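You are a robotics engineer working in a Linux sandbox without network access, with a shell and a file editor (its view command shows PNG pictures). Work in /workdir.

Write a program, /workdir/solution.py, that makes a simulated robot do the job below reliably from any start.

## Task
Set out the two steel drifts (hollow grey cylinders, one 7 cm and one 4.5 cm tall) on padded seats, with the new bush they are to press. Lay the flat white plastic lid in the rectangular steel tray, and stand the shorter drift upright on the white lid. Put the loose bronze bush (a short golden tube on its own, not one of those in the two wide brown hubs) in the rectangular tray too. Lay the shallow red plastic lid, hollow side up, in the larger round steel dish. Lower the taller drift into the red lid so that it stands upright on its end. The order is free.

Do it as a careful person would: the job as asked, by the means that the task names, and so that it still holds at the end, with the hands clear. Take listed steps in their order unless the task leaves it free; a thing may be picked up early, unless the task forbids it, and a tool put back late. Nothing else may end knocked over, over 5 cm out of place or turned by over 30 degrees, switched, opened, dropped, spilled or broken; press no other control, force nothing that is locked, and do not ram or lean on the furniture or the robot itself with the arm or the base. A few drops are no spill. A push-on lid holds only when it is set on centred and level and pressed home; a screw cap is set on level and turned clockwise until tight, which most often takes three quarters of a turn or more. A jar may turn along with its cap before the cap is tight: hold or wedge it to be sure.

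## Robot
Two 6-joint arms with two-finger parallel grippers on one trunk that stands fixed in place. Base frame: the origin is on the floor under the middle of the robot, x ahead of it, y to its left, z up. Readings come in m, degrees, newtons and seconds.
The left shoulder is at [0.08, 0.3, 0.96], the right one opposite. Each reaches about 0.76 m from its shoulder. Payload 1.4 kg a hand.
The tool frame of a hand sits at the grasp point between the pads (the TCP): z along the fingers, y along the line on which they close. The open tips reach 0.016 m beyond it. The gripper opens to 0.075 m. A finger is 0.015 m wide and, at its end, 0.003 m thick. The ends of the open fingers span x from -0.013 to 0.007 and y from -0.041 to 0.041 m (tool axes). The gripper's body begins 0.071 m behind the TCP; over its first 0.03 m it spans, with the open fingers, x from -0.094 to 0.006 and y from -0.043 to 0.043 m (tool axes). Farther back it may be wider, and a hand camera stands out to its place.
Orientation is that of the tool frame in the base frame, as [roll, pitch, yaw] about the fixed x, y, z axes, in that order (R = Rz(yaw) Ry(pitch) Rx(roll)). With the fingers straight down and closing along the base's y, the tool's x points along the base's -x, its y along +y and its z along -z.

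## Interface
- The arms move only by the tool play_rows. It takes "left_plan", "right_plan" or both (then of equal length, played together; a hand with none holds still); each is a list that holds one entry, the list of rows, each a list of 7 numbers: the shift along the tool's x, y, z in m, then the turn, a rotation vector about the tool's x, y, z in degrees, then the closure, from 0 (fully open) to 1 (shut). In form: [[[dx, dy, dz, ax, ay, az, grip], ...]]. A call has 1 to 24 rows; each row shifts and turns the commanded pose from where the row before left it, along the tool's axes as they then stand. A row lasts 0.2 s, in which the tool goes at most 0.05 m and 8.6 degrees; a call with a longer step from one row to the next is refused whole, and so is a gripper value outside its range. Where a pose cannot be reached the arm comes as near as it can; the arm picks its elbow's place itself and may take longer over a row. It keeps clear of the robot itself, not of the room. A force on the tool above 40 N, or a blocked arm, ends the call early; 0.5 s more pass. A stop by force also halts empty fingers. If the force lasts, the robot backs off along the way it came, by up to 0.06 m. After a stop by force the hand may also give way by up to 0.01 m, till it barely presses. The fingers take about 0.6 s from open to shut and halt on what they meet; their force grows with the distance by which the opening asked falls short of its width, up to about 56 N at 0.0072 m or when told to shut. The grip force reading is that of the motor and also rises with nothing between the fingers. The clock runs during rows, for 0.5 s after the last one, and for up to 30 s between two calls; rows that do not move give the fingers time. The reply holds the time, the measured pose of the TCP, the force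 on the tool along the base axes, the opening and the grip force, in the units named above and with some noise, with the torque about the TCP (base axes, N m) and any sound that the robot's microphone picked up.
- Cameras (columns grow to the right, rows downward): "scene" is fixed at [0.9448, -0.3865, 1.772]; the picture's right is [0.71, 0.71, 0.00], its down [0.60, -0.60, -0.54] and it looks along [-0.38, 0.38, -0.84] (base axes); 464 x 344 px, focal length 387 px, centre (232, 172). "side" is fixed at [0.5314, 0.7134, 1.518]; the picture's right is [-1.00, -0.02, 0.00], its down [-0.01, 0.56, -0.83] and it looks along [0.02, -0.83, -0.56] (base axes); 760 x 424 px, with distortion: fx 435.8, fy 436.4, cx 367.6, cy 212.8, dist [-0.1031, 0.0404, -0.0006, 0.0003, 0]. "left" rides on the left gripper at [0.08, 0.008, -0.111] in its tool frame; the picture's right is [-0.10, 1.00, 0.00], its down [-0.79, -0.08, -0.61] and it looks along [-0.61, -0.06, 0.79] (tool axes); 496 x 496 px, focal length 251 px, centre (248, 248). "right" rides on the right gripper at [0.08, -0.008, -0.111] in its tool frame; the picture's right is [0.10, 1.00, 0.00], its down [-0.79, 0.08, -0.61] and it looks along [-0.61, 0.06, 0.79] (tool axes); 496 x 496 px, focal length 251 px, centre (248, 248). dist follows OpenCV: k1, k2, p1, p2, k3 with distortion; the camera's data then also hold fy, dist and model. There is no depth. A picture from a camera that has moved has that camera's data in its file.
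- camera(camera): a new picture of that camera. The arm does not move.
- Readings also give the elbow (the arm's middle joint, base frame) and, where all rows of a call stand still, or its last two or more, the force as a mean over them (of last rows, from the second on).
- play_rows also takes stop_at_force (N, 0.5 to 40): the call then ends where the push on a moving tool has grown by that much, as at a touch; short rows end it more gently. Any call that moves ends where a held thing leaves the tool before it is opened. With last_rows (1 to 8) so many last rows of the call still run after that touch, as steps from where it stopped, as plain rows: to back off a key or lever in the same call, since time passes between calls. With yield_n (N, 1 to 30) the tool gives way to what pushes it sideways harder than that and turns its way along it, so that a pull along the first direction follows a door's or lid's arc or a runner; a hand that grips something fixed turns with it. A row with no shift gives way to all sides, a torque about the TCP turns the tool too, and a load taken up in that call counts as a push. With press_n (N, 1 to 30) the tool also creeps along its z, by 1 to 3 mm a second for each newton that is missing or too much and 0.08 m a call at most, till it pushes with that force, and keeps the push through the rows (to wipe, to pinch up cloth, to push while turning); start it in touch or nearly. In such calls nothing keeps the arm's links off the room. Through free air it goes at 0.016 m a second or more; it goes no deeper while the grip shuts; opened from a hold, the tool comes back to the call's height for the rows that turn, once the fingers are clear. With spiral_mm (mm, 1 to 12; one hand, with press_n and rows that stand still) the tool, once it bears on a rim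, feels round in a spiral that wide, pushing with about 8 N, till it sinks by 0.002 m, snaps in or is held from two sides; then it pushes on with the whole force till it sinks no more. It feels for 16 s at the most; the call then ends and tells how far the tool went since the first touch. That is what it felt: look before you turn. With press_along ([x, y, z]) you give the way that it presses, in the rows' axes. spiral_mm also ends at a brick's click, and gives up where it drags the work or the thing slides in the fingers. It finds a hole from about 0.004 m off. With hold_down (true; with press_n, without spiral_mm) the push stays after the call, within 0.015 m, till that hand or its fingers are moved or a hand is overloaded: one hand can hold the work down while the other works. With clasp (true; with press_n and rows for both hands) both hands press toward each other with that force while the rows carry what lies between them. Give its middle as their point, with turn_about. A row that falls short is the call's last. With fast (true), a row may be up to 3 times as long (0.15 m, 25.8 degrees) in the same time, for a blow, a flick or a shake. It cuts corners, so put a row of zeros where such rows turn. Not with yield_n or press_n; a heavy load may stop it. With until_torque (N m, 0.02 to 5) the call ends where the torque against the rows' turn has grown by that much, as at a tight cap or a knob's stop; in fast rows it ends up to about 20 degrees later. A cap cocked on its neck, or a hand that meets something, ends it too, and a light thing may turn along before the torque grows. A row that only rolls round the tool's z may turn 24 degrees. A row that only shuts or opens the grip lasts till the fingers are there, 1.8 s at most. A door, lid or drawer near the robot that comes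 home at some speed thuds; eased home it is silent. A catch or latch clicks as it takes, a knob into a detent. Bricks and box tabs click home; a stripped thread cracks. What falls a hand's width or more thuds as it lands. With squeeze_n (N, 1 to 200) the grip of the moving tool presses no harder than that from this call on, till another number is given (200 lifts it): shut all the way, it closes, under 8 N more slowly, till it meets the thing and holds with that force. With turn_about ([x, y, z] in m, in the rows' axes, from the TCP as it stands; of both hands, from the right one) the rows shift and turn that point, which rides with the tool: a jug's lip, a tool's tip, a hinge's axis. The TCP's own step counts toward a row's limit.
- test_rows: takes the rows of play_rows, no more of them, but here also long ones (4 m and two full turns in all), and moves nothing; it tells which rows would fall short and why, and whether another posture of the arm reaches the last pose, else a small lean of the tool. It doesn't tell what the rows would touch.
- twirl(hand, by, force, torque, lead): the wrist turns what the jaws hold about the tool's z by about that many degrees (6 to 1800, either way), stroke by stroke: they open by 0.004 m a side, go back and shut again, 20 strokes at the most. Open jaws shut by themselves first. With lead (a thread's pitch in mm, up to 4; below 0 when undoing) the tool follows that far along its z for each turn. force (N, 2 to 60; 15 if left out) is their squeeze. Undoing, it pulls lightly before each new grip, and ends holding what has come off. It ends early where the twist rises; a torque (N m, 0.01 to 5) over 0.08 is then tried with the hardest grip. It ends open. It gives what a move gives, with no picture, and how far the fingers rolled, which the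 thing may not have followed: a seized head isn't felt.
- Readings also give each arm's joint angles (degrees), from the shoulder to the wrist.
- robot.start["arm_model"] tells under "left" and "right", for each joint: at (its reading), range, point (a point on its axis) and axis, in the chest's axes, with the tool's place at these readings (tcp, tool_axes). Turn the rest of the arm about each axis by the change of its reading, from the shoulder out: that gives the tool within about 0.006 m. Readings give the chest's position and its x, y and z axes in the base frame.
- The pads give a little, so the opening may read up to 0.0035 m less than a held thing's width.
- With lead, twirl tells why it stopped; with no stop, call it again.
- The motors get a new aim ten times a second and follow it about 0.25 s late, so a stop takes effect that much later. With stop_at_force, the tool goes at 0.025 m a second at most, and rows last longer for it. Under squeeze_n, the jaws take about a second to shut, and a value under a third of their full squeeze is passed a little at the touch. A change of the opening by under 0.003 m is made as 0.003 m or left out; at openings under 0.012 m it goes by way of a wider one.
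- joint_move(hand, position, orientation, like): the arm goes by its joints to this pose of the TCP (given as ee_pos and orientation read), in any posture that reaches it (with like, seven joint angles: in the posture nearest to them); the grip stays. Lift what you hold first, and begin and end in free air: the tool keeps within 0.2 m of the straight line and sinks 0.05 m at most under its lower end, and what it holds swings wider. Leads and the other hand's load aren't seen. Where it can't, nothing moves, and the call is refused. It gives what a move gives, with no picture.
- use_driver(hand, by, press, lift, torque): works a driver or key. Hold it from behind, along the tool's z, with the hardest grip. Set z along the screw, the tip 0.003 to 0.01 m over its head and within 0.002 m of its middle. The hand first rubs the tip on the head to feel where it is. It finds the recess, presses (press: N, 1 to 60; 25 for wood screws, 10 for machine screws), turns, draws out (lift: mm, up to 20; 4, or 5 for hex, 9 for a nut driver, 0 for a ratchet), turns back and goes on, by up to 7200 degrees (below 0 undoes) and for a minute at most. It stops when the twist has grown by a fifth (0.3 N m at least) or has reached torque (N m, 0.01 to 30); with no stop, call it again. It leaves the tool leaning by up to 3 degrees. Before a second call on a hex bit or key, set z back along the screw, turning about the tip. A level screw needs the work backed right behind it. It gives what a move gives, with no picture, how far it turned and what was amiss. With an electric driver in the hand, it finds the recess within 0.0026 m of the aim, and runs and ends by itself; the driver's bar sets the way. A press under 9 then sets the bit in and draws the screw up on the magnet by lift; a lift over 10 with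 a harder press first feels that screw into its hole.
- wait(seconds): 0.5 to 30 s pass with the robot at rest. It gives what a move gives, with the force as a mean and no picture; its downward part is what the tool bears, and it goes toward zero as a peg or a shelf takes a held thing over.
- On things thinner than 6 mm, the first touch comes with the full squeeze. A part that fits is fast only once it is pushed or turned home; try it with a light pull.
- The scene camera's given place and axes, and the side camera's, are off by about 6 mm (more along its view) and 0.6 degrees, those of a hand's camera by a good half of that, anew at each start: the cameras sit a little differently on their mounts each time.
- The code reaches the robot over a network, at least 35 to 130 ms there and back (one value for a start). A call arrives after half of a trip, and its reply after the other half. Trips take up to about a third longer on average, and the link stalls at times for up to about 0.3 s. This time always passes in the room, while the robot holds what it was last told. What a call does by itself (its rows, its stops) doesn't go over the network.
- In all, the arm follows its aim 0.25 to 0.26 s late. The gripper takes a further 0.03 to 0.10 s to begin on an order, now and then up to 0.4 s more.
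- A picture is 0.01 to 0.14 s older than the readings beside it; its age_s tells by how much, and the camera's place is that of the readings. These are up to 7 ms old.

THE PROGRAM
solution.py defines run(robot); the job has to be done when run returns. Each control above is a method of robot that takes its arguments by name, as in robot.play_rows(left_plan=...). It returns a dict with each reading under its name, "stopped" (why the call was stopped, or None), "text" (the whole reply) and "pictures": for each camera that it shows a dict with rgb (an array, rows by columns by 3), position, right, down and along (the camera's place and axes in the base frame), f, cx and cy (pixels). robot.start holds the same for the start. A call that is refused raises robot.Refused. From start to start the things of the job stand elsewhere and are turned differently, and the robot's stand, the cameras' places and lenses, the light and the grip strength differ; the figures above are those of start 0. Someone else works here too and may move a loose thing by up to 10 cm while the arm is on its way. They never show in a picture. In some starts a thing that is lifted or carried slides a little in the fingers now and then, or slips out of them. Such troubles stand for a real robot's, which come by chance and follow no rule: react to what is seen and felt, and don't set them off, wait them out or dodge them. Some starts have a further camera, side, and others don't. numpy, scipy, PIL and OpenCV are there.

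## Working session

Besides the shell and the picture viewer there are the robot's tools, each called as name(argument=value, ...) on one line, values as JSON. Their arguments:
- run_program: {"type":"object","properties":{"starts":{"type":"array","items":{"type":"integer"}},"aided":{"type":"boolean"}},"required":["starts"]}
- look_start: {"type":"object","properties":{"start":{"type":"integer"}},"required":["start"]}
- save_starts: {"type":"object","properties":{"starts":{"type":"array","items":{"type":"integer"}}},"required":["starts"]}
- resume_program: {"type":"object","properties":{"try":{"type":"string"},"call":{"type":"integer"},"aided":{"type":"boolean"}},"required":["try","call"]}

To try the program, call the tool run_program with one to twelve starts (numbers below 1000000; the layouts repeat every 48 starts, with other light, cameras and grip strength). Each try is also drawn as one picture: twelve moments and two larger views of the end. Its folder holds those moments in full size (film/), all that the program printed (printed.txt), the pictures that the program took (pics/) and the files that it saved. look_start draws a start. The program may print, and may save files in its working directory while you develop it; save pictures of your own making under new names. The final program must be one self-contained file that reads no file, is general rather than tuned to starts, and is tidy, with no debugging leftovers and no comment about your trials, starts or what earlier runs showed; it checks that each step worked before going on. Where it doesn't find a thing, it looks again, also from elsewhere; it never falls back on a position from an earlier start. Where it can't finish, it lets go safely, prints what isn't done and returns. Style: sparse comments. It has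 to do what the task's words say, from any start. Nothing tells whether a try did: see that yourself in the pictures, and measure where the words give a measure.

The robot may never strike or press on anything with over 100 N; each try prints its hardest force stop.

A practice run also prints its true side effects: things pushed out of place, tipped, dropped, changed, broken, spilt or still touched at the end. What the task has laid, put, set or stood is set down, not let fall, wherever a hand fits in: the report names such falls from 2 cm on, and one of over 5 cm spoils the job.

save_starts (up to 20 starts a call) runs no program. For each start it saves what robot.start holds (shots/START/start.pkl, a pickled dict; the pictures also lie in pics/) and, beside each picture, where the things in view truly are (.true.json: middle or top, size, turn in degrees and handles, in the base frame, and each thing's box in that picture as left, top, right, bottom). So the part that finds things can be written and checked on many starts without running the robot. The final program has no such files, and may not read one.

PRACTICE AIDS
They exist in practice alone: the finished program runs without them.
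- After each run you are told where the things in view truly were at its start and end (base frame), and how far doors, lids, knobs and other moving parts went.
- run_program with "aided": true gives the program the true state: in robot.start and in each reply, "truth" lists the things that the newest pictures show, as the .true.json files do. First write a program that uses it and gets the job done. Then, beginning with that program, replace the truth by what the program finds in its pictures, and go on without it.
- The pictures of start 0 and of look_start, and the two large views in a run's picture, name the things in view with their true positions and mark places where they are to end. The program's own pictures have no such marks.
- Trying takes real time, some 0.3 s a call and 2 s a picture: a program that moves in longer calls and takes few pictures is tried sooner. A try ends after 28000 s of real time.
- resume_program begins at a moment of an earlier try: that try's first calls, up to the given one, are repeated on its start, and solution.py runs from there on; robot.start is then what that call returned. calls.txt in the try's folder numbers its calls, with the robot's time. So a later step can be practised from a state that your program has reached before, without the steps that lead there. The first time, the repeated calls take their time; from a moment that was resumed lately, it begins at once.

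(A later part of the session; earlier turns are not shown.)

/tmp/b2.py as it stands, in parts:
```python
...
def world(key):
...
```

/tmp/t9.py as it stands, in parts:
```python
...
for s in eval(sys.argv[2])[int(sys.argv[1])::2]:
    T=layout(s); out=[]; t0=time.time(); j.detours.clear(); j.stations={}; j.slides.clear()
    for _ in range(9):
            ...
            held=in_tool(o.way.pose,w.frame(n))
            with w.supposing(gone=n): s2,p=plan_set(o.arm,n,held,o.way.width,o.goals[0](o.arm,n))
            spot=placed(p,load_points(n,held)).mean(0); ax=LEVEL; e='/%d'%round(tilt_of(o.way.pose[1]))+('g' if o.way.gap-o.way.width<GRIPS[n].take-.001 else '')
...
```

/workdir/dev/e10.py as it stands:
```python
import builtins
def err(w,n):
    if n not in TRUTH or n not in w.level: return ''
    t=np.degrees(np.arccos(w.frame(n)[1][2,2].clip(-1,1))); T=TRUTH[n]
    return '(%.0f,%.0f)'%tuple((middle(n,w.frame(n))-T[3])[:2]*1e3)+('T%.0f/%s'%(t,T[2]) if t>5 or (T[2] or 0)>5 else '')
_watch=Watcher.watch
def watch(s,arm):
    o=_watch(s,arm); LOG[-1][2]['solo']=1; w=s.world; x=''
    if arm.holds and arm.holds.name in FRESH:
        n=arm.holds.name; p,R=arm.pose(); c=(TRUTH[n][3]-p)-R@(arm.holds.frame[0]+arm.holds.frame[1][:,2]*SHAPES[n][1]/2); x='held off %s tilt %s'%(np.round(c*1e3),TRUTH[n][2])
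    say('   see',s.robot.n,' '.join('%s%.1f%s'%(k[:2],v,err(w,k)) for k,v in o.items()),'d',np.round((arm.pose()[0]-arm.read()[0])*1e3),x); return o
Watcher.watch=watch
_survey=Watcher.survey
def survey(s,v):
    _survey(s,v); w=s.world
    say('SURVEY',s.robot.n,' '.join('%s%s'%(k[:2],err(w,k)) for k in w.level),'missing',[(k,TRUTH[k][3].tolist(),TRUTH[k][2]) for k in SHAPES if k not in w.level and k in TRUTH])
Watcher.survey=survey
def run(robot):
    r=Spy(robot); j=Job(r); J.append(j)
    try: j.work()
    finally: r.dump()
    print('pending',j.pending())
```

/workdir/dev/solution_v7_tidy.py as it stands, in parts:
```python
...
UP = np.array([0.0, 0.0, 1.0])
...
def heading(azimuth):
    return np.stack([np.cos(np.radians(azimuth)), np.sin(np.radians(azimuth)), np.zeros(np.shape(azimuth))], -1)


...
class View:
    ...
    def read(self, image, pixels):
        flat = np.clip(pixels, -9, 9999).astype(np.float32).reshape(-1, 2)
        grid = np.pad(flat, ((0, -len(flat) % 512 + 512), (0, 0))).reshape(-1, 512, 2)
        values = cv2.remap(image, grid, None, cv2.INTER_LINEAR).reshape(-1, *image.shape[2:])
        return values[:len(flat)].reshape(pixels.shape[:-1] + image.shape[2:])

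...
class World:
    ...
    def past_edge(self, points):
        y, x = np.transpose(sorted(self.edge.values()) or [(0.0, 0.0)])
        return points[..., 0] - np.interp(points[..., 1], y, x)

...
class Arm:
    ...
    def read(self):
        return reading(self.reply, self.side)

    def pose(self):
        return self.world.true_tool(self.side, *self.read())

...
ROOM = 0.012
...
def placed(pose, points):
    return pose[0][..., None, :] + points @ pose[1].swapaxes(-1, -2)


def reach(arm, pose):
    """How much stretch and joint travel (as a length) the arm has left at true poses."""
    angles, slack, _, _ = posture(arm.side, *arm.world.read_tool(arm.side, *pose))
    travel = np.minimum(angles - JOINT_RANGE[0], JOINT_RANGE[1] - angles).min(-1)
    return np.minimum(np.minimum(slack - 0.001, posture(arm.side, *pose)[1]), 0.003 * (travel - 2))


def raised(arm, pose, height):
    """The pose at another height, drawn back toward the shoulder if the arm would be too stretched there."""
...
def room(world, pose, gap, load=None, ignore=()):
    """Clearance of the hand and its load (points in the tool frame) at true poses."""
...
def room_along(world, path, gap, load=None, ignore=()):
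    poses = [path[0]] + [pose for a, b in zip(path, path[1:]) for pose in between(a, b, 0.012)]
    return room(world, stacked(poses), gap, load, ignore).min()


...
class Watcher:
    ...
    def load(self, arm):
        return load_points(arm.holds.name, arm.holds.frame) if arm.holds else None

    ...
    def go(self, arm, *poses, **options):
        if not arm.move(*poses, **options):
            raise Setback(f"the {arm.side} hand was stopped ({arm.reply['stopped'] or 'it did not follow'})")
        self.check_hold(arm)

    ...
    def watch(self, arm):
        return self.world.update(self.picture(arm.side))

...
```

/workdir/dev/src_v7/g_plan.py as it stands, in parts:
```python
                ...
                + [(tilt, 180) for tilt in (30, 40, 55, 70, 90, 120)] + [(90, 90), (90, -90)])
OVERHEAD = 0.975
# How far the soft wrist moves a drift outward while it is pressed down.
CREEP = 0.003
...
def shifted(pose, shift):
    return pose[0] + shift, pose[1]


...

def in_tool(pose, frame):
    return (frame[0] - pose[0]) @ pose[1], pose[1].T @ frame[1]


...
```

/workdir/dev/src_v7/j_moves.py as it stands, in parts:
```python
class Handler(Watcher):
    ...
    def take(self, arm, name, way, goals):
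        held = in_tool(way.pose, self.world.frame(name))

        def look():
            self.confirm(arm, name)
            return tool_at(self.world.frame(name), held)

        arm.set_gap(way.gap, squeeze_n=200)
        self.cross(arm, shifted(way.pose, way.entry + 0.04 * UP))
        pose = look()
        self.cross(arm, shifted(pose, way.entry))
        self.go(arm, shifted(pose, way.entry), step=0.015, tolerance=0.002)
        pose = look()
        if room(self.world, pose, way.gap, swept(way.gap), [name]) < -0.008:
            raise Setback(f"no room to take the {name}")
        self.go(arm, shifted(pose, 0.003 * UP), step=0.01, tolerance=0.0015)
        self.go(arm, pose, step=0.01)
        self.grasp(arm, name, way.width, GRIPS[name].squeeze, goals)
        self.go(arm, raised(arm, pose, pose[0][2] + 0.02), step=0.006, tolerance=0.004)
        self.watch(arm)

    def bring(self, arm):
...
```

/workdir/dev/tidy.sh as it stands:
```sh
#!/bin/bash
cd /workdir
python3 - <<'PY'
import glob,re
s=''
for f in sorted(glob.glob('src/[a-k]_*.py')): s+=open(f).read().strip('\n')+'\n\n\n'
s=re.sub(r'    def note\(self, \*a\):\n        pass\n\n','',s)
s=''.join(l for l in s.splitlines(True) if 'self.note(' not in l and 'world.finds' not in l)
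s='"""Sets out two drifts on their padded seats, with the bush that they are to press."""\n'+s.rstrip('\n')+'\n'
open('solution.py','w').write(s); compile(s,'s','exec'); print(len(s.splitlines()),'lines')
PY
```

```bash
cd /workdir; python3 - <<'E'
import re
p='src/j_moves.py'; s=open(p).read()
s=s.replace("""        self.go(arm, raised(arm, pose, pose[0][2] + 0.02), step=0.006, tolerance=0.004)
        self.watch(arm)
""","""        for stage in lift_off(arm, pose, arm.gap, self.load(arm)):
            self.go(arm, stage, step=0.006, tolerance=0.004)
        self.watch(arm)
""")
open(p,'w').write(s)
p='src/g_plan.py'; s=open(p).read()
s=s.replace("""def in_tool(pose, frame):""",'''def lift_off(arm, pose, gap, load):
    """The first poses of a lift; near the bench's edge they lead inward, as far as there is room."""
    high = raised(arm, pose, pose[0][2] + 0.02)
    short = EDGE_ROOM - arm.world.past_edge(placed(pose, load).mean(0))
    for length, azimuth in product(np.arange(short, 0.009, -0.01), (0, 30, -30)):
        path = [shifted(pose, 0.009 * UP), shifted(high, length * heading(azimuth))]
        if min(room_along(arm.world, path, gap, load), reach(arm, path[1])) > ROOM:
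            return path
    return [high]


def in_tool(pose, frame):''',1)
s=s.replace("OVERHEAD = 0.975\n","OVERHEAD, EDGE_ROOM = 0.975, 0.065\n",1)
open(p,'w').write(s)
E
cat dev/load.py | head -20
sed -e "s|            with w.supposing(gone=n): s2,p=plan_set(o.arm,n,held,o.way.width,o.goals\[0\](o.arm,n))|            with w.supposing(gone=n): s2,p=plan_set(o.arm,n,held,o.way.width,o.goals[0](o.arm,n)); L=lift_off(o.arm,o.way.pose,o.way.width,load_points(n,held))\n            e0=w.past_edge(w.place(n)); LL.append('%s %d>%d'%(n[:2],1e3*e0,1e3*(e0+L[-1][0][0]-o.way.pose[0][0]))) if e0<.055 else 0|" -e "s|out=\[\]; t0|out=[]; LL=[]; t0|" -e "s|' \| '.join(out),|'STUCK' if 'STUCK' in str(out) else '',LL,|" /tmp/t9.py > /tmp/t13.py; /tmp/par.sh /tmp/t13.py "range(48)"
```

```text
import glob,pickle,json,time,sys,os
for f in sorted(glob.glob('/workdir/src/*.py')): exec(compile(open(f).read(),f,'exec'))
exec(open('/workdir/dev/tr.py').read())
def overlay(w,view,k=1,names=None):
    im=cv2.resize(view.rgb[:,:,::-1],None,fx=k,fy=k,interpolation=cv2.INTER_CUBIC)
    for n in names or w.level:
        for u in w.edges(view,n,w.x)[1]: cv2.circle(im,tuple(np.int32((u+.5)*k)),1,(0,255,0),-1)
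    return im
def save(ims,cols,f='/workdir/dev/m.png'):
    ims=list(ims); h=max(i.shape[0] for i in ims); w=max(i.shape[1] for i in ims)
    ims=[cv2.copyMakeBorder(i,0,h-i.shape[0],0,w-i.shape[1],0) for i in ims]
    while len(ims)%cols: ims.append(np.zeros_like(ims[0]))
    cv2.imwrite(f,np.vstack([np.hstack(ims[i:i+cols]) for i in range(0,len(ims),cols)]))
def start(s): return pickle.load(open(f'/workdir/shots/{s}/start.pkl','rb'))
def true_things(s):
    T={}
    for f in glob.glob(f'/workdir/shots/{s}/pics/*.true.json'): T.update(truths(json.load(open(f))['things']))
    return T
class Stub:
    def __init__(s,st): s.start=st
 0 [ 0.73 -0.18]  ['ta 23>64'] 4s
 1 [ 0.73 -0.18]  ['ta 50>65'] 4s
 2 [ 0.68 -0.13]  ['bu 54>65', 'sh 53>65', 're 41>64', 'ta 47>65'] 6s
 3 [ 0.68 -0.13]  ['bu 54>65', 'sh 28>64', 'ta 29>65'] 4s
 4 [ 0.68 -0.13]  ['bu 54>65', 'sh 39>64'] 6s
 5 [ 0.68 -0.18]  ['bu 54>65'] 5s
 6 [ 0.73 -0.13]  ['ta 15>65'] 4s
 7 [ 0.58 -0.13]  ['ta 20>65'] 6s
 8 [ 0.68 -0.03]  ['bu 54>65', 'sh 51>65', 're 31>60', 'ta 16>64'] 5s
 9 [ 0.73 -0.08]  ['ta 29>65', 'sh 41>65'] 28s
10 [ 0.68 -0.13]  ['bu 54>65', 'ta 19>64'] 6s
11 [ 0.68 -0.08]  ['bu 54>65', 'sh 31>64', 'ta 28>65'] 5s
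12 [ 0.73 -0.13]  ['ta 22>64'] 3s
13 [ 0.73 -0.13]  ['sh 31>65', 're 44>44'] 5s
14 [ 0.68 -0.13]  ['bu 54>65', 'ta 41>65'] 6s
15 [ 0.68 -0.03]  ['bu 54>64', 'ta 27>64'] 5s
16 [ 0.73 -0.18]  ['re 36>64'] 6s
17 [ 0.73 -0.13]  ['ta 53>65'] 5s
18 [ 0.68 -0.13]  ['bu 54>65', 'sh 46>65'] 6s
19 [ 0.73 -0.18]  ['ta 44>65'] 4s
20 [ 0.68 -0.18]  ['bu 54>65', 'sh 22>65', 'ta 38>65'] 4s
21 [ 0.73 -0.18]  ['re 44>65', 'ta 44>64'] 5s
22 [ 0.68 -0.13]  ['bu 54>65', 'sh 30>65', 'ta 49>64'] 5s
23 [ 0.68 -0.13]  ['bu 54>65', 'sh 23>64', 're 46>65'] 6s
24 [ 0.73 -0.08]  [] 29s
25 [ 0.73 -0.13]  [] 4s
26 [ 0.68 -0.13]  ['bu 54>65', 'sh 36>65', 'ta 37>64'] 3s
27 [ 0.73 -0.13]  ['sh 47>64'] 5s
28 [ 0.73 -0.18]  ['sh 29>65', 'ta 25>64'] 4s
29 [ 0.68 -0.13]  ['bu 54>65', 'ta 43>64'] 5s
30 [ 0.73 -0.08]  ['ta 16>65'] 30s
31 [ 0.73 -0.13]  [] 5s
32 [ 0.68 -0.13]  ['bu 54>65', 'ta 41>65'] 6s
33 [ 0.68 -0.03]  ['bu 54>64'] 5s
34 [ 0.68 -0.13]  ['bu 54>65', 'sh 49>64'] 5s
35 [ 0.68 -0.13]  ['bu 54>65', 'sh 38>65', 're 46>65'] 6s
36 [ 0.58 -0.13]  ['ta 39>65'] 7s
37 [ 0.68 -0.18]  ['bu 54>65', 'sh 20>65'] 4s
38 [ 0.68 -0.13]  ['bu 54>65', 'ta 39>64'] 5s
39 [ 0.68 -0.18]  ['bu 54>65', 'sh 30>65', 'ta 40>64'] 5s
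40 [ 0.68 -0.08]  ['bu 54>65', 'sh 43>64', 'ta 37>64'] 5s
41 [ 0.73 -0.13]  ['sh 42>64', 'ta 35>64'] 5s
42 [ 0.68 -0.13]  ['bu 54>65', 'sh 27>60'] 5s
43 [ 0.68 -0.13]  ['bu 54>63', 're 48>65', 'ta 50>65'] 7s
44 [ 0.68 -0.13]  ['bu 54>65', 'sh 14>24'] 4s
45 [ 0.73 -0.08]  [] 29s
46 [ 0.68 -0.03]  ['bu 54>64', 'sh 21>59', 're 33>55', 'ta 48>64'] 5s
47 [ 0.68 -0.13]  ['bu 54>65', 'sh 22>64', 'ta 31>64'] 4s
```

```bash
cd /workdir; sed -i 's/OVERHEAD, EDGE_ROOM = 0.975, 0.065/OVERHEAD, EDGE_ROOM = 0.975, 0.06/' src/g_plan.py; dev/mk.sh dev/e10.py
```

```text
(no output)
```

run_program(starts=[387,390,391,392,394,404,407,414,421,428,430,431], aided=true)

```text
start 387: the program ran to its end; ended at 310 s after 210 calls; force stops 0; side effects: none; picture: runs/044_start387/film.png
truly, at the start (base frame, m): tub lid middle [0.537, -0.245, 0.902], turned -81.0 degrees; steel parts tray top [0.68, -0.13, 0.902], turned -90.0 degrees; bush drift middle [0.514, -0.03, 0.922], turned 125.0 degrees; spare bronze bush middle [0.54, -0.13, 0.91], turned -90.0 degrees; red lid middle [0.614, 0.304, 0.906], turned 119.0 degrees; dish top [0.68, 0.09, 0.914], turned -90.0 degrees; bush drift middle [0.515, 0.098, 0.935], turned -80.0 degrees; red lid top [0.614, 0.304, 0.904], turned 119.0 degrees; hex key middle [0.654, -0.484, 0.902], turned -175.0 degrees; steel parts tray middle [0.68, -0.13, 0.928], turned -90.0 degrees; steel parts dish middle [0.68, 0.09, 0.921], turned -90.0 degrees; ring pliers middle [0.794, -0.478, 0.906], turned -90.0 degrees; pliers handle middle [0.781, -0.526, 0.906], turned to -0.0 degrees (shut 0.0, open 24.0); funnel middle [0.83, 0.19, 0.962], turned -90.0 degrees
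truly, at the end (base frame, m): tub lid middle [0.7, -0.096, 0.906], turned -70.0 degrees; steel parts tray top [0.68, -0.13, 0.902], turned -90.0 degrees; bush drift middle [0.707, -0.092, 0.931], turned 113.0 degrees; spare bronze bush middle [0.669, -0.162, 0.914], turned -105.0 degrees; red lid middle [0.684, 0.089, 0.92], turned 91.0 degrees; dish top [0.68, 0.09, 0.914], turned -90.0 degrees; bush drift middle [0.687, 0.092, 0.953], turned -74.0 degrees; red lid top [0.684, 0.089, 0.918], turned 91.0 degrees; hex key middle [0.654, -0.484, 0.902], turned -175.0 degrees; steel parts tray middle [0.68, -0.13, 0.928], turned -90.0 degrees; steel parts dish middle [0.68, 0.09, 0.921], turned -90.0 degrees
truly, parts that move: pliers handle turns from 0 (shut) to 24 (open) degrees: -0 at the start, -0 to -0 on the way, -0 at the end; test key slides from 0 (shut) to 2 (open) mm: -0 at the start, -0 to -0 on the way, -0 at the end; tester on key slides from 0 (shut) to 2 (open) mm: -0 at the start, -0 to -0 on the way, -0 at the end; bath heat key slides from 0 (shut) to 2 (open) mm: -0 at the start, -0 to -0 on the way, -0 at the end; bath start key slides from 0 (shut) to 2 (open) mm: -0 at the start, -0 to -0 on the way, -0 at the end
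pending []

start 390: the program ran to its end; ended at 321 s after 218 calls; force stops 0; side effects: none; picture: runs/044_start390/film.png
truly, at the start (base frame, m): tub lid middle [0.58, -0.252, 0.902], turned 32.0 degrees; steel parts tray top [0.73, -0.13, 0.902], turned -90.0 degrees; bush drift middle [0.597, -0.069, 0.922], turned -142.0 degrees; spare bronze bush middle [0.59, -0.13, 0.91], turned -90.0 degrees; red lid middle [0.664, 0.309, 0.906], turned -12.0 degrees; dish top [0.73, 0.09, 0.914], turned -90.0 degrees; bush drift middle [0.55, 0.165, 0.935], turned 15.0 degrees; red lid top [0.664, 0.309, 0.904], turned -12.0 degrees; hex key middle [0.704, -0.484, 0.902], turned -175.0 degrees; steel parts tray middle [0.73, -0.13, 0.928], turned -90.0 degrees; steel parts dish middle [0.73, 0.09, 0.921], turned -90.0 degrees
truly, at the end (base frame, m): tub lid middle [0.75, -0.11, 0.906], turned 66.0 degrees; steel parts tray top [0.73, -0.13, 0.902], turned -90.0 degrees; bush drift middle [0.739, -0.119, 0.931], turned -149.0 degrees; spare bronze bush middle [0.728, -0.17, 0.914], turned -128.0 degrees; red lid middle [0.717, 0.087, 0.92], turned -15.0 degrees; dish top [0.73, 0.09, 0.914], turned -90.0 degrees; bush drift middle [0.714, 0.087, 0.953], turned 13.0 degrees; red lid top [0.717, 0.087, 0.918], turned -15.0 degrees; hex key middle [0.704, -0.484, 0.902], turned -175.0 degrees; steel parts tray middle [0.73, -0.13, 0.928], turned -90.0 degrees
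truly, parts that move: pliers handle turns from 0 (shut) to 24 (open) degrees: -0 at the start, -0 to -0 on the way, -0 at the end; test key slides from 0 (shut) to 2 (open) mm: -0 at the start, -0 to -0 on the way, -0 at the end; tester on key slides from 0 (shut) to 2 (open) mm: -0 at the start, -0 to -0 on the way, -0 at the end; bath heat key slides from 0 (shut) to 2 (open) mm: -0 at the start, -0 to -0 on the way, -0 at the end; bath start key slides from 0 (shut) to 2 (open) mm: -0 at the start, -0 to -0 on the way, -0 at the end
pending []

start 391: the program ran to its end; ended at 318 s after 213 calls; force stops 0; side effects: none; picture: runs/044_start391/film.png
truly, at the start (base frame, m): tub lid middle [0.433, -0.229, 0.902], turned 164.0 degrees; steel parts tray top [0.58, -0.13, 0.902], turned -90.0 degrees; bush drift middle [0.464, -0.022, 0.922], turned 117.0 degrees; spare bronze bush middle [0.44, -0.13, 0.91], turned -90.0 degrees; red lid middle [0.569, 0.272, 0.906], turned 19.0 degrees; dish top [0.58, 0.09, 0.914], turned -90.0 degrees; bush drift middle [0.405, 0.038, 0.935], turned 122.0 degrees; red lid top [0.569, 0.272, 0.904], turned 19.0 degrees; hex key middle [0.554, -0.484, 0.902], turned -175.0 degrees; steel parts tray middle [0.58, -0.13, 0.928], turned -90.0 degrees; steel parts dish middle [0.58, 0.09, 0.921], turned -90.0 degrees; ring pliers middle [0.694, -0.478, 0.906], turned -90.0 degrees; funnel middle [0.73, 0.19, 0.962], turned -90.0 degrees; pliers handle middle [0.681, -0.526, 0.906], turned to -0.0 degrees (shut 0.0, open 24.0)
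truly, at the end (base frame, m): tub lid middle [0.6, -0.095, 0.906], turned 139.0 degrees; steel parts tray top [0.58, -0.13, 0.902], turned -90.0 degrees; bush drift middle [0.609, -0.092, 0.931], turned 162.0 degrees; spare bronze bush middle [0.58, -0.164, 0.914], turned -108.0 degrees; red lid middle [0.588, 0.085, 0.92], turned 0.0 degrees; dish top [0.58, 0.09, 0.914], turned -90.0 degrees; bush drift middle [0.588, 0.086, 0.953], turned 141.0 degrees; red lid top [0.588, 0.085, 0.918], turned 0.0 degrees; hex key middle [0.554, -0.484, 0.902], turned -175.0 degrees; steel parts tray middle [0.58, -0.13, 0.928], turned -90.0 degrees; steel parts dish middle [0.58, 0.09, 0.921], turned -90.0 degrees
truly, parts that move: pliers handle turns from 0 (shut) to 24 (open) degrees: -0 at the start, -0 to -0 on the way, -0 at the end; test key slides from 0 (shut) to 2 (open) mm: -0 at the start, -0 to -0 on the way, -0 at the end; tester on key slides from 0 (shut) to 2 (open) mm: -0 at the start, -0 to -0 on the way, -0 at the end; bath heat key slides from 0 (shut) to 2 (open) mm: -0 at the start, -0 to -0 on the way, -0 at the end; bath start key slides from 0 (shut) to 2 (open) mm: -0 at the start, -0 to -0 on the way, -0 at the end
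pending []

start 392: the program ran to its end; ended at 320 s after 213 calls; force stops 0; side effects: none; picture: runs/044_start392/film.png
truly, at the start (base frame, m): tub lid middle [0.531, -0.169, 0.902], turned 59.0 degrees; steel parts tray top [0.68, -0.03, 0.902], turned -90.0 degrees; bush drift middle [0.537, 0.028, 0.922], turned -56.0 degrees; spare bronze bush middle [0.54, -0.03, 0.91], turned -90.0 degrees; red lid middle [0.517, 0.205, 0.906], turned 17.0 degrees; dish top [0.666, 0.201, 0.914], turned -164.0 degrees; bush drift middle [0.502, 0.124, 0.935], turned 135.0 degrees; red lid top [0.517, 0.205, 0.904], turned 17.0 degrees; hex key middle [0.654, -0.384, 0.902], turned -175.0 degrees; steel parts dish middle [0.666, 0.201, 0.921], turned -164.0 degrees; ring pliers middle [0.794, -0.378, 0.906], turned -90.0 degrees; steel parts tray middle [0.68, -0.03, 0.928], turned -90.0 degrees; pliers handle middle [0.781, -0.426, 0.906], turned to -0.0 degrees (shut 0.0, open 24.0); funnel middle [0.83, 0.29, 0.962], turned -90.0 degrees
truly, at the end (base frame, m): tub lid middle [0.7, -0.005, 0.906], turned 61.0 degrees; steel parts tray top [0.68, -0.03, 0.902], turned -90.0 degrees; bush drift middle [0.691, -0.012, 0.931], turned -66.0 degrees; spare bronze bush middle [0.677, -0.063, 0.914], turned -139.0 degrees; red lid middle [0.67, 0.199, 0.92], turned 19.0 degrees; dish top [0.666, 0.201, 0.914], turned -164.0 degrees; bush drift middle [0.675, 0.199, 0.953], turned 147.0 degrees; red lid top [0.67, 0.199, 0.918], turned 19.0 degrees; hex key middle [0.654, -0.384, 0.902], turned -175.0 degrees; steel parts dish middle [0.666, 0.201, 0.921], turned -164.0 degrees; steel parts tray middle [0.68, -0.03, 0.928], turned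 -90.0 degrees; ring pliers middle [0.794, -0.378, 0.906], turned -90.0 degrees
truly, parts that move: pliers handle turns from 0 (shut) to 24 (open) degrees: -0 at the start, -0 to -0 on the way, -0 at the end; test key slides from 0 (shut) to 2 (open) mm: -0 at the start, -0 to -0 on the way, -0 at the end; tester on key slides from 0 (shut) to 2 (open) mm: -0 at the start, -0 to -0 on the way, -0 at the end
pending []

start 394: the program ran to its end; ended at 302 s after 208 calls; force stops 0; side effects: none; picture: runs/044_start394/film.png
truly, at the start (base frame, m): tub lid middle [0.526, -0.232, 0.902], turned -178.0 degrees; steel parts tray top [0.68, -0.13, 0.902], turned -90.0 degrees; bush drift middle [0.562, -0.055, 0.922], turned -5.0 degrees; spare bronze bush middle [0.54, -0.13, 0.91], turned -90.0 degrees; red lid middle [0.56, 0.228, 0.906], turned 103.0 degrees; dish top [0.68, 0.09, 0.914], turned -90.0 degrees; bush drift middle [0.505, 0.049, 0.935], turned -22.0 degrees; red lid top [0.56, 0.228, 0.904], turned 103.0 degrees; hex key middle [0.654, -0.484, 0.902], turned -175.0 degrees; steel parts tray middle [0.68, -0.13, 0.928], turned -90.0 degrees; steel parts dish middle [0.68, 0.09, 0.921], turned -90.0 degrees; ring pliers middle [0.794, -0.478, 0.906], turned -90.0 degrees; funnel middle [0.83, 0.19, 0.962], turned -90.0 degrees; pliers handle middle [0.781, -0.526, 0.906], turned to -0.0 degrees (shut 0.0, open 24.0)
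truly, at the end (base frame, m): tub lid middle [0.7, -0.107, 0.906], turned -144.0 degrees; steel parts tray top [0.68, -0.13, 0.902], turned -90.0 degrees; bush drift middle [0.7, -0.102, 0.931], turned -14.0 degrees; spare bronze bush middle [0.668, -0.171, 0.914], turned -111.0 degrees; red lid middle [0.684, 0.085, 0.92], turned 95.0 degrees; dish top [0.68, 0.09, 0.914], turned -90.0 degrees; bush drift middle [0.686, 0.084, 0.953], turned -7.0 degrees; red lid top [0.684, 0.085, 0.918], turned 95.0 degrees; steel parts tray middle [0.68, -0.13, 0.928], turned -90.0 degrees; hex key middle [0.654, -0.484, 0.902], turned -175.0 degrees; steel parts dish middle [0.68, 0.09, 0.921], turned -90.0 degrees
truly, parts that move: pliers handle turns from 0 (shut) to 24 (open) degrees: -0 at the start, -0 to -0 on the way, -0 at the end; test key slides from 0 (shut) to 2 (open) mm: -0 at the start, -0 to -0 on the way, -0 at the end; tester on key slides from 0 (shut) to 2 (open) mm: -0 at the start, -0 to -0 on the way, -0 at the end
pending []

start 404: the program ran to its end; ended at 428 s after 261 calls; force stops 0; side effects: none; picture: runs/044_start404/film.png
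truly, at the start (base frame, m): tub lid middle [0.538, -0.304, 0.902], turned -81.0 degrees; steel parts tray top [0.68, -0.18, 0.902], turned -90.0 degrees; bush drift middle [0.508, -0.121, 0.922], turned 123.0 degrees; spare bronze bush middle [0.54, -0.18, 0.91], turned -90.0 degrees; red lid middle [0.684, 0.2, 0.906], turned 90.0 degrees; dish top [0.659, 0.053, 0.914], turned -100.0 degrees; bush drift middle [0.524, -0.003, 0.935], turned 29.0 degrees; red lid top [0.684, 0.2, 0.904], turned 90.0 degrees; hex key middle [0.654, -0.534, 0.902], turned -175.0 degrees; steel parts dish middle [0.659, 0.053, 0.921], turned -100.0 degrees
truly, at the end (base frame, m): tub lid middle [0.695, -0.155, 0.906], turned -76.0 degrees; steel parts tray top [0.68, -0.18, 0.902], turned -90.0 degrees; bush drift middle [0.702, -0.154, 0.931], turned 116.0 degrees; spare bronze bush middle [0.667, -0.226, 0.914], turned -126.0 degrees; red lid middle [0.659, 0.051, 0.92], turned 77.0 degrees; dish top [0.659, 0.053, 0.914], turned -100.0 degrees; bush drift middle [0.658, 0.052, 0.953], turned 42.0 degrees; red lid top [0.659, 0.051, 0.918], turned 77.0 degrees; hex key middle [0.654, -0.534, 0.902], turned -175.0 degrees; steel parts dish middle [0.659, 0.053, 0.921], turned -100.0 degrees
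truly, parts that move: pliers handle turns from 0 (shut) to 24 (open) degrees: -0 at the start, -0 to -0 on the way, -0 at the end; test key slides from 0 (shut) to 2 (open) mm: -0 at the start, -0 to -0 on the way, -0 at the end; tester on key slides from 0 (shut) to 2 (open) mm: -0 at the start, -0 to -0 on the way, -0 at the end; bath start key slides from 0 (shut) to 2 (open) mm: -0 at the start, -0 to -0 on the way, -0 at the end; bath heat key slides from 0 (shut) to 2 (open) mm: -0 at the start, -0 to -0 on the way, -0 at the end
Setback: the white lid is not where it was.
Setback: the white lid does not overhang enough.
pending []

start 407: the program ran to its end; ended at 342 s after 219 calls; force stops 0; side effects: none; picture: runs/044_start407/film.png
truly, at the start (base frame, m): tub lid middle [0.524, -0.279, 0.902], turned -73.0 degrees; steel parts tray top [0.68, -0.13, 0.902], turned -90.0 degrees; bush drift middle [0.509, 0.006, 0.922], turned 31.0 degrees; spare bronze bush middle [0.54, -0.13, 0.91], turned -90.0 degrees; red lid middle [0.532, 0.291, 0.906], turned 97.0 degrees; dish top [0.68, 0.09, 0.914], turned -90.0 degrees; bush drift middle [0.57, 0.056, 0.935], turned -41.0 degrees; red lid top [0.532, 0.291, 0.904], turned 97.0 degrees; hex key middle [0.654, -0.484, 0.902], turned -175.0 degrees; steel parts dish middle [0.68, 0.09, 0.921], turned -90.0 degrees; ring pliers middle [0.794, -0.478, 0.906], turned -90.0 degrees; clutch drum middle [0.671, -0.809, 0.94], turned -90.0 degrees; funnel middle [0.83, 0.19, 0.962], turned -90.0 degrees; pliers handle middle [0.781, -0.526, 0.906], turned to -0.0 degrees (shut 0.0, open 24.0)
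truly, at the end (base frame, m): tub lid middle [0.701, -0.095, 0.906], turned -81.0 degrees; steel parts tray top [0.68, -0.13, 0.902], turned -90.0 degrees; bush drift middle [0.703, -0.091, 0.931], turned 9.0 degrees; spare bronze bush middle [0.671, -0.164, 0.914], turned -105.0 degrees; red lid middle [0.683, 0.087, 0.92], turned 79.0 degrees; dish top [0.68, 0.09, 0.914], turned -90.0 degrees; bush drift middle [0.688, 0.089, 0.953], turned -34.0 degrees; red lid top [0.683, 0.087, 0.918], turned 79.0 degrees; hex key middle [0.654, -0.484, 0.902], turned -175.0 degrees; steel parts dish middle [0.68, 0.09, 0.921], turned -90.0 degrees
truly, parts that move: pliers handle turns from 0 (shut) to 24 (open) degrees: -0 at the start, -0 to -0 on the way, -0 at the end; test key slides from 0 (shut) to 2 (open) mm: -0 at the start, -0 to -0 on the way, -0 at the end; tester on key slides from 0 (shut) to 2 (open) mm: -0 at the start, -0 to -0 on the way, -0 at the end; bath heat key slides from 0 (shut) to 2 (open) mm: -0 at the start, -0 to -0 on the way, -0 at the end
pending []

start 414: the program ran to its end; ended at 476 s after 272 calls; force stops 0; side effects: none; picture: runs/044_start414/film.png
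truly, at the start (base frame, m): tub lid middle [0.582, -0.213, 0.902], turned 10.0 degrees; steel parts tray top [0.73, -0.08, 0.902], turned -90.0 degrees; bush drift middle [0.593, 0.134, 0.922], turned 4.0 degrees; spare bronze bush middle [0.59, -0.08, 0.91], turned -90.0 degrees; red lid middle [0.7, 0.339, 0.906], turned -38.0 degrees; dish top [0.713, 0.116, 0.914], turned 100.0 degrees; bush drift middle [0.551, 0.187, 0.935], turned -86.0 degrees; red lid top [0.7, 0.339, 0.904], turned -38.0 degrees; hex key middle [0.704, -0.434, 0.902], turned -175.0 degrees; steel parts dish middle [0.713, 0.116, 0.921], turned 100.0 degrees; steel parts tray middle [0.73, -0.08, 0.928], turned -90.0 degrees; ring pliers middle [0.844, -0.428, 0.906], turned -90.0 degrees
truly, at the end (base frame, m): tub lid middle [0.748, -0.05, 0.906], turned 29.0 degrees; steel parts tray top [0.73, -0.08, 0.902], turned -90.0 degrees; bush drift middle [0.735, -0.047, 0.931], turned -26.0 degrees; spare bronze bush middle [0.729, -0.114, 0.914], turned -107.0 degrees; red lid middle [0.712, 0.113, 0.92], turned -32.0 degrees; dish top [0.713, 0.116, 0.914], turned 100.0 degrees; bush drift middle [0.708, 0.113, 0.953], turned -90.0 degrees; red lid top [0.712, 0.113, 0.918], turned -32.0 degrees; hex key middle [0.704, -0.434, 0.902], turned -175.0 degrees; steel parts dish middle [0.713, 0.116, 0.921], turned 100.0 degrees; steel parts tray middle [0.73, -0.08, 0.928], turned -90.0 degrees
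truly, parts that move: pliers handle turns from 0 (shut) to 24 (open) degrees: -0 at the start, -0 to -0 on the way, -0 at the end; test key slides from 0 (shut) to 2 (open) mm: -0 at the start, -0 to -0 on the way, -0 at the end; tester on key slides from 0 (shut) to 2 (open) mm: -0 at the start, -0 to -0 on the way, -0 at the end; bath heat key slides from 0 (shut) to 2 (open) mm: -0 at the start, -0 to -0 on the way, -0 at the end; bath start key slides from 0 (shut) to 2 (open) mm: -0 at the start, -0 to -0 on the way, -0 at the end
Setback: the right hand was stopped (stopped in row 21 (right hand): the held thing left the tool; the commanded pose is now the measured one).
Setback: the short drift is not where it was.
Setback: the short drift is not where it was.
pending []

start 421: the program ran to its end; ended at 444 s after 291 calls; force stops 0; side effects: none; picture: runs/044_start421/film.png
truly, at the start (base frame, m): tub lid middle [0.534, -0.276, 0.902], turned -2.0 degrees; steel parts tray top [0.68, -0.18, 0.902], turned -90.0 degrees; bush drift middle [0.506, -0.025, 0.922], turned -136.0 degrees; spare bronze bush middle [0.54, -0.18, 0.91], turned -90.0 degrees; red lid middle [0.603, 0.246, 0.906], turned -46.0 degrees; dish top [0.68, 0.04, 0.914], turned -90.0 degrees; bush drift middle [0.632, 0.145, 0.935], turned 175.0 degrees; red lid top [0.603, 0.246, 0.904], turned -46.0 degrees; steel parts tray middle [0.68, -0.18, 0.928], turned -90.0 degrees; steel parts dish middle [0.68, 0.04, 0.921], turned -90.0 degrees; ring pliers middle [0.794, -0.528, 0.906], turned -90.0 degrees
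truly, at the end (base frame, m): tub lid middle [0.701, -0.146, 0.906], turned -15.0 degrees; steel parts tray top [0.679, -0.18, 0.902], turned -90.0 degrees; bush drift middle [0.706, -0.145, 0.931], turned -154.0 degrees; spare bronze bush middle [0.711, -0.216, 0.918], turned 82.0 degrees; red lid middle [0.689, 0.033, 0.92], turned -64.0 degrees; dish top [0.68, 0.04, 0.914], turned -90.0 degrees; bush drift middle [0.685, 0.033, 0.953], turned 175.0 degrees; red lid top [0.689, 0.033, 0.918], turned -64.0 degrees; steel parts tray middle [0.679, -0.18, 0.928], turned -90.0 degrees; hex key middle [0.654, -0.534, 0.902], turned -175.0 degrees; steel parts dish middle [0.68, 0.04, 0.921], turned -90.0 degrees
truly, parts that move: pliers handle turns from 0 (shut) to 24 (open) degrees: -0 at the start, -0 to -0 on the way, -0 at the end; test key slides from 0 (shut) to 2 (open) mm: -0 at the start, -0 to -0 on the way, -0 at the end; tester on key slides from 0 (shut) to 2 (open) mm: -0 at the start, -0 to -0 on the way, -0 at the end; bath heat key slides from 0 (shut) to 2 (open) mm: -0 at the start, -0 to -0 on the way, -0 at the end; bath start key slides from 0 (shut) to 2 (open) mm: -0 at the start, -0 to -0 on the way, -0 at the end
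Setback: the bush is not where it was.
Setback: the right hand was stopped (stopped in row 3 (right hand): the held thing left the tool; the commanded pose is now the measured one).
Setback: the right hand was stopped (stopped in row 5 (right hand): the held thing left the tool; the commanded pose is now the measured one).
pending []

start 428: the program ran to its end; ended at 318 s after 212 calls; force stops 0; side effects: none; picture: runs/044_start428/film.png
truly, at the start (base frame, m): tub lid middle [0.538, -0.263, 0.902], turned -4.0 degrees; steel parts tray top [0.68, -0.13, 0.902], turned -90.0 degrees; bush drift middle [0.5, -0.015, 0.922], turned 2.0 degrees; spare bronze bush middle [0.54, -0.13, 0.91], turned -90.0 degrees; red lid middle [0.643, 0.243, 0.906], turned 136.0 degrees; dish top [0.676, 0.098, 0.914], turned -177.0 degrees; bush drift middle [0.564, -0.028, 0.935], turned 89.0 degrees; red lid top [0.643, 0.243, 0.904], turned 136.0 degrees; hex key middle [0.654, -0.484, 0.902], turned -175.0 degrees; steel parts tray middle [0.68, -0.13, 0.928], turned -90.0 degrees; steel parts dish middle [0.676, 0.098, 0.921], turned -177.0 degrees; ring pliers middle [0.794, -0.478, 0.906], turned -90.0 degrees; pliers handle middle [0.781, -0.526, 0.906], turned to -0.0 degrees (shut 0.0, open 24.0); funnel middle [0.83, 0.19, 0.962], turned -90.0 degrees
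truly, at the end (base frame, m): tub lid middle [0.701, -0.096, 0.906], turned -16.0 degrees; steel parts tray top [0.68, -0.13, 0.902], turned -90.0 degrees; bush drift middle [0.704, -0.093, 0.931], turned -14.0 degrees; spare bronze bush middle [0.668, -0.163, 0.914], turned -103.0 degrees; red lid middle [0.676, 0.096, 0.92], turned 125.0 degrees; dish top [0.676, 0.098, 0.914], turned -177.0 degrees; bush drift middle [0.674, 0.099, 0.953], turned 104.0 degrees; red lid top [0.676, 0.096, 0.918], turned 125.0 degrees; hex key middle [0.654, -0.484, 0.902], turned -175.0 degrees; steel parts tray middle [0.68, -0.13, 0.928], turned -90.0 degrees; steel parts dish middle [0.676, 0.098, 0.921], turned -177.0 degrees
truly, parts that move: pliers handle turns from 0 (shut) to 24 (open) degrees: -0 at the start, -0 to -0 on the way, -0 at the end; test key slides from 0 (shut) to 2 (open) mm: -0 at the start, -0 to -0 on the way, -0 at the end; tester on key slides from 0 (shut) to 2 (open) mm: -0 at the start, -0 to -0 on the way, -0 at the end; bath heat key slides from 0 (shut) to 2 (open) mm: -0 at the start, -0 to -0 on the way, -0 at the end
pending []

start 430: the program ran to its end; ended at 309 s after 210 calls; force stops 0; side effects: none; picture: runs/044_start430/film.png
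truly, at the start (base frame, m): tub lid middle [0.526, -0.119, 0.902], turned -170.0 degrees; steel parts tray top [0.68, -0.03, 0.902], turned -90.0 degrees; bush drift middle [0.507, 0.055, 0.922], turned 34.0 degrees; spare bronze bush middle [0.54, -0.03, 0.91], turned -90.0 degrees; red lid middle [0.519, 0.21, 0.906], turned -157.0 degrees; dish top [0.662, 0.207, 0.914], turned -83.0 degrees; bush drift middle [0.534, 0.125, 0.935], turned -167.0 degrees; red lid top [0.519, 0.21, 0.904], turned -157.0 degrees; hex key middle [0.654, -0.384, 0.902], turned -175.0 degrees; steel parts dish middle [0.662, 0.207, 0.921], turned -83.0 degrees; ring pliers middle [0.794, -0.378, 0.906], turned -90.0 degrees; steel parts tray middle [0.68, -0.03, 0.928], turned -90.0 degrees; pliers handle middle [0.781, -0.426, 0.906], turned to -0.0 degrees (shut 0.0, open 24.0); funnel middle [0.83, 0.29, 0.962], turned -90.0 degrees
truly, at the end (base frame, m): tub lid middle [0.697, -0.001, 0.906], turned -158.0 degrees; steel parts tray top [0.68, -0.03, 0.902], turned -90.0 degrees; bush drift middle [0.693, -0.009, 0.931], turned 30.0 degrees; spare bronze bush middle [0.679, -0.063, 0.914], turned -115.0 degrees; red lid middle [0.668, 0.203, 0.92], turned -155.0 degrees; dish top [0.662, 0.207, 0.914], turned -83.0 degrees; bush drift middle [0.671, 0.205, 0.953], turned -155.0 degrees; red lid top [0.668, 0.203, 0.918], turned -155.0 degrees; hex key middle [0.654, -0.384, 0.902], turned -175.0 degrees; steel parts dish middle [0.662, 0.207, 0.921], turned -83.0 degrees; steel parts tray middle [0.68, -0.03, 0.928], turned -90.0 degrees; ring pliers middle [0.794, -0.378, 0.906], turned -90.0 degrees
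truly, parts that move: pliers handle turns from 0 (shut) to 24 (open) degrees: -0 at the start, -0 to -0 on the way, -0 at the end; test key slides from 0 (shut) to 2 (open) mm: -0 at the start, -0 to -0 on the way, -0 at the end; tester on key slides from 0 (shut) to 2 (open) mm: -0 at the start, -0 to -0 on the way, -0 at the end; bath heat key slides from 0 (shut) to 2 (open) mm: -0 at the start, -0 to -0 on the way, -0 at the end
pending []

start 431: the program ran to its end; ended at 380 s after 237 calls; force stops 0; side effects: none; picture: runs/044_start431/film.png
truly, at the start (base frame, m): tub lid middle [0.528, -0.274, 0.902], turned 6.0 degrees; steel parts tray top [0.68, -0.13, 0.902], turned -90.0 degrees; bush drift middle [0.508, -0.055, 0.922], turned -143.0 degrees; spare bronze bush middle [0.54, -0.13, 0.91], turned -90.0 degrees; red lid middle [0.66, 0.289, 0.906], turned -86.0 degrees; dish top [0.68, 0.09, 0.914], turned -90.0 degrees; bush drift middle [0.517, 0.085, 0.935], turned 135.0 degrees; red lid top [0.66, 0.289, 0.904], turned -86.0 degrees; steel parts dish middle [0.68, 0.09, 0.921], turned -90.0 degrees; ring pliers middle [0.794, -0.478, 0.906], turned -90.0 degrees; clutch drum middle [0.671, -0.809, 0.94], turned -90.0 degrees; funnel middle [0.83, 0.19, 0.962], turned -90.0 degrees; pliers handle middle [0.781, -0.526, 0.906], turned to -0.0 degrees (shut 0.0, open 24.0)
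truly, at the end (base frame, m): tub lid middle [0.7, -0.097, 0.906], turned -6.0 degrees; steel parts tray top [0.68, -0.13, 0.902], turned -90.0 degrees; bush drift middle [0.705, -0.097, 0.931], turned -154.0 degrees; spare bronze bush middle [0.704, -0.165, 0.914], turned -107.0 degrees; red lid middle [0.683, 0.088, 0.92], turned -104.0 degrees; dish top [0.68, 0.09, 0.914], turned -90.0 degrees; bush drift middle [0.687, 0.09, 0.953], turned 142.0 degrees; red lid top [0.683, 0.088, 0.918], turned -104.0 degrees; hex key middle [0.654, -0.484, 0.902], turned -175.0 degrees; steel parts dish middle [0.68, 0.09, 0.921], turned -90.0 degrees
truly, parts that move: pliers handle turns from 0 (shut) to 24 (open) degrees: -0 at the start, -0 to -0 on the way, -0 at the end; test key slides from 0 (shut) to 2 (open) mm: -0 at the start, -0 to -0 on the way, -0 at the end; tester on key slides from 0 (shut) to 2 (open) mm: -0 at the start, -0 to -0 on the way, -0 at the end; bath heat key slides from 0 (shut) to 2 (open) mm: -0 at the start, -0 to -0 on the way, -0 at the end; bath start key slides from 0 (shut) to 2 (open) mm: -0 at the start, -0 to -0 on the way, -0 at the end
Setback: the bush is not where it was.
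pending []
```

```bash
cd /workdir; rm -rf dev/src_v8; cp -r src dev/src_v8; for s in 414 421; do echo == $s; grep -E "OPTION|SETBACK|STOP" runs/044_start$s/out.txt | cut -c1-190; done; sed -i "s/runs\/0\[2-4\]\*/runs\/044*/" /tmp/x3.py; python3 /tmp/x3.py
```

```text
== 414
#10 OPTION white lid right seat_goal 0.0084 None
#55 OPTION red lid left seat_goal 0.0056 [0.696 0.333 0.918] az3 t49 0.0750 0.0680
#92 OPTION tall drift left seat_goal 0.0091 [0.55  0.185 0.958] az-13 t58 0.0750 0.0320
#131 OPTION short drift right seat_goal 0.0010 [0.591 0.127 0.935] az31 t64 0.0750 0.0360
   STOP 149 stopped in row 21 (right hand): the held thing left the tool; the commanded pose is now the measured one
#149 SETBACK the right hand was stopped (stopped in row 21 (right hand): the held thing left the tool; the commanded pose is now the measured one)
#164 OPTION bush right seat_goal 0.0015 [ 0.586 -0.085  0.923] az22 t49 0.0550 0.0280
#200 OPTION short drift right seat_goal 0.0010 [0.636 0.056 0.936] az32 t61 0.0750 0.0360
#207 SETBACK the short drift is not where it was
#216 OPTION short drift right seat_goal 0.0007 [0.636 0.056 0.936] az32 t61 0.0750 0.0360
#223 SETBACK the short drift is not where it was
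#232 OPTION short drift right seat_goal 0.0016 [0.636 0.055 0.936] az32 t61 0.0750 0.0360
== 421
#10 OPTION white lid right seat_goal 0.0111 None
#57 OPTION bush right seat_goal 0.0116 [ 0.531 -0.178  0.923] az15 t49 0.0550 0.0280
#63 SETBACK the bush is not where it was
#72 OPTION bush right seat_goal 0.0116 [ 0.534 -0.252  0.923] az6 t49 0.0550 0.0280
   STOP 84 stopped in row 3 (right hand): the held thing left the tool; the commanded pose is now the measured one
#84 SETBACK the right hand was stopped (stopped in row 3 (right hand): the held thing left the tool; the commanded pose is now the measured one)
#97 OPTION bush right seat_goal 0.0116 [ 0.531 -0.256  0.923] az5 t49 0.0550 0.0280
   STOP 112 stopped in row 5 (right hand): the held thing left the tool; the commanded pose is now the measured one
#112 SETBACK the right hand was stopped (stopped in row 5 (right hand): the held thing left the tool; the commanded pose is now the measured one)
#124 OPTION bush right seat_goal 0.0107 [ 0.535 -0.216  0.917] az90 t50 0.0550 0.0280
#166 OPTION short drift right seat_goal 0.0118 [ 0.5   -0.023  0.938] az32 t52 0.0750 0.0360
#208 OPTION red lid left seat_goal 0.0102 [0.595 0.251 0.919] az-5 t43 0.0750 0.0680
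#250 OPTION tall drift left seat_goal 0.0097 [0.626 0.151 0.958] az-23 t55 0.0750 0.0320
044_start414 short seat +5 row 21 edge 63 T0 hand [ 57. -81.  77.] thing [ 46. -71.   0.] T0
044_start421 bush seat +2 row 3 edge 62 T0 hand [ 1. -1. 22.] thing [-3. -3.  0.] T0
044_start421 bush seat +4 row 5 edge 59 T0 hand [46. 12. 84.] thing [-1. 53.  4.] T90
```

View /workdir/runs/044_start421/film.png

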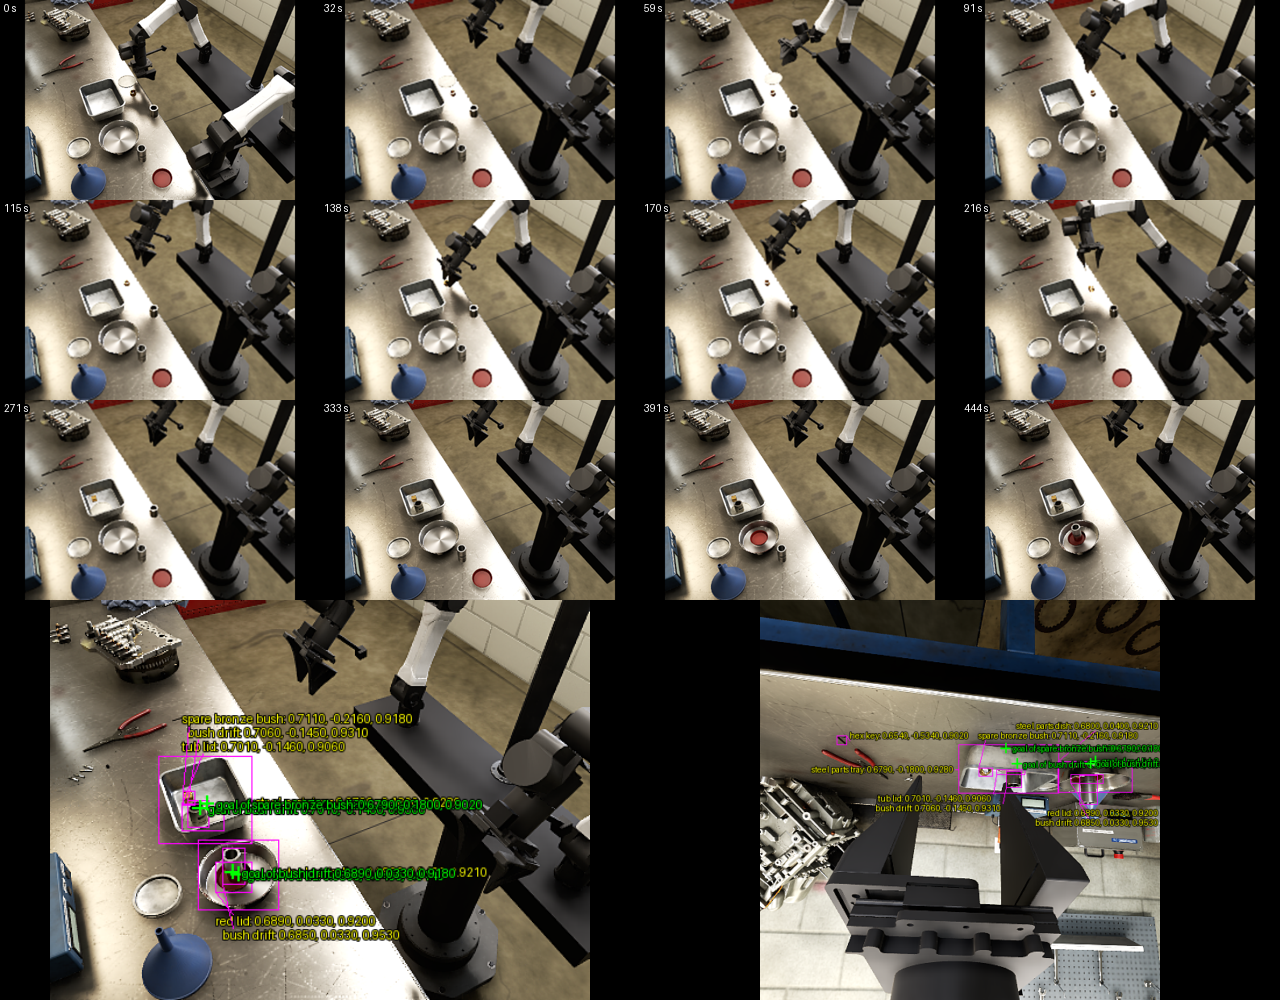

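```bash
cd /workdir; dev/tidy.sh; cp solution.py dev/solution_v8_tidy.py; python3 -m pyflakes solution.py 2>&1 | head; grep -nE "note|finds =|open\(|truth|pickle" solution.py
```

```text
2077 lines
python3.13: No module named pyflakes
1468:    finds = [(-99.0, spots[0], (0, 0))]
1505:    x, cov, last_seen, finds = world.x, world.cov.copy(), dict(world.last_seen), {}
```

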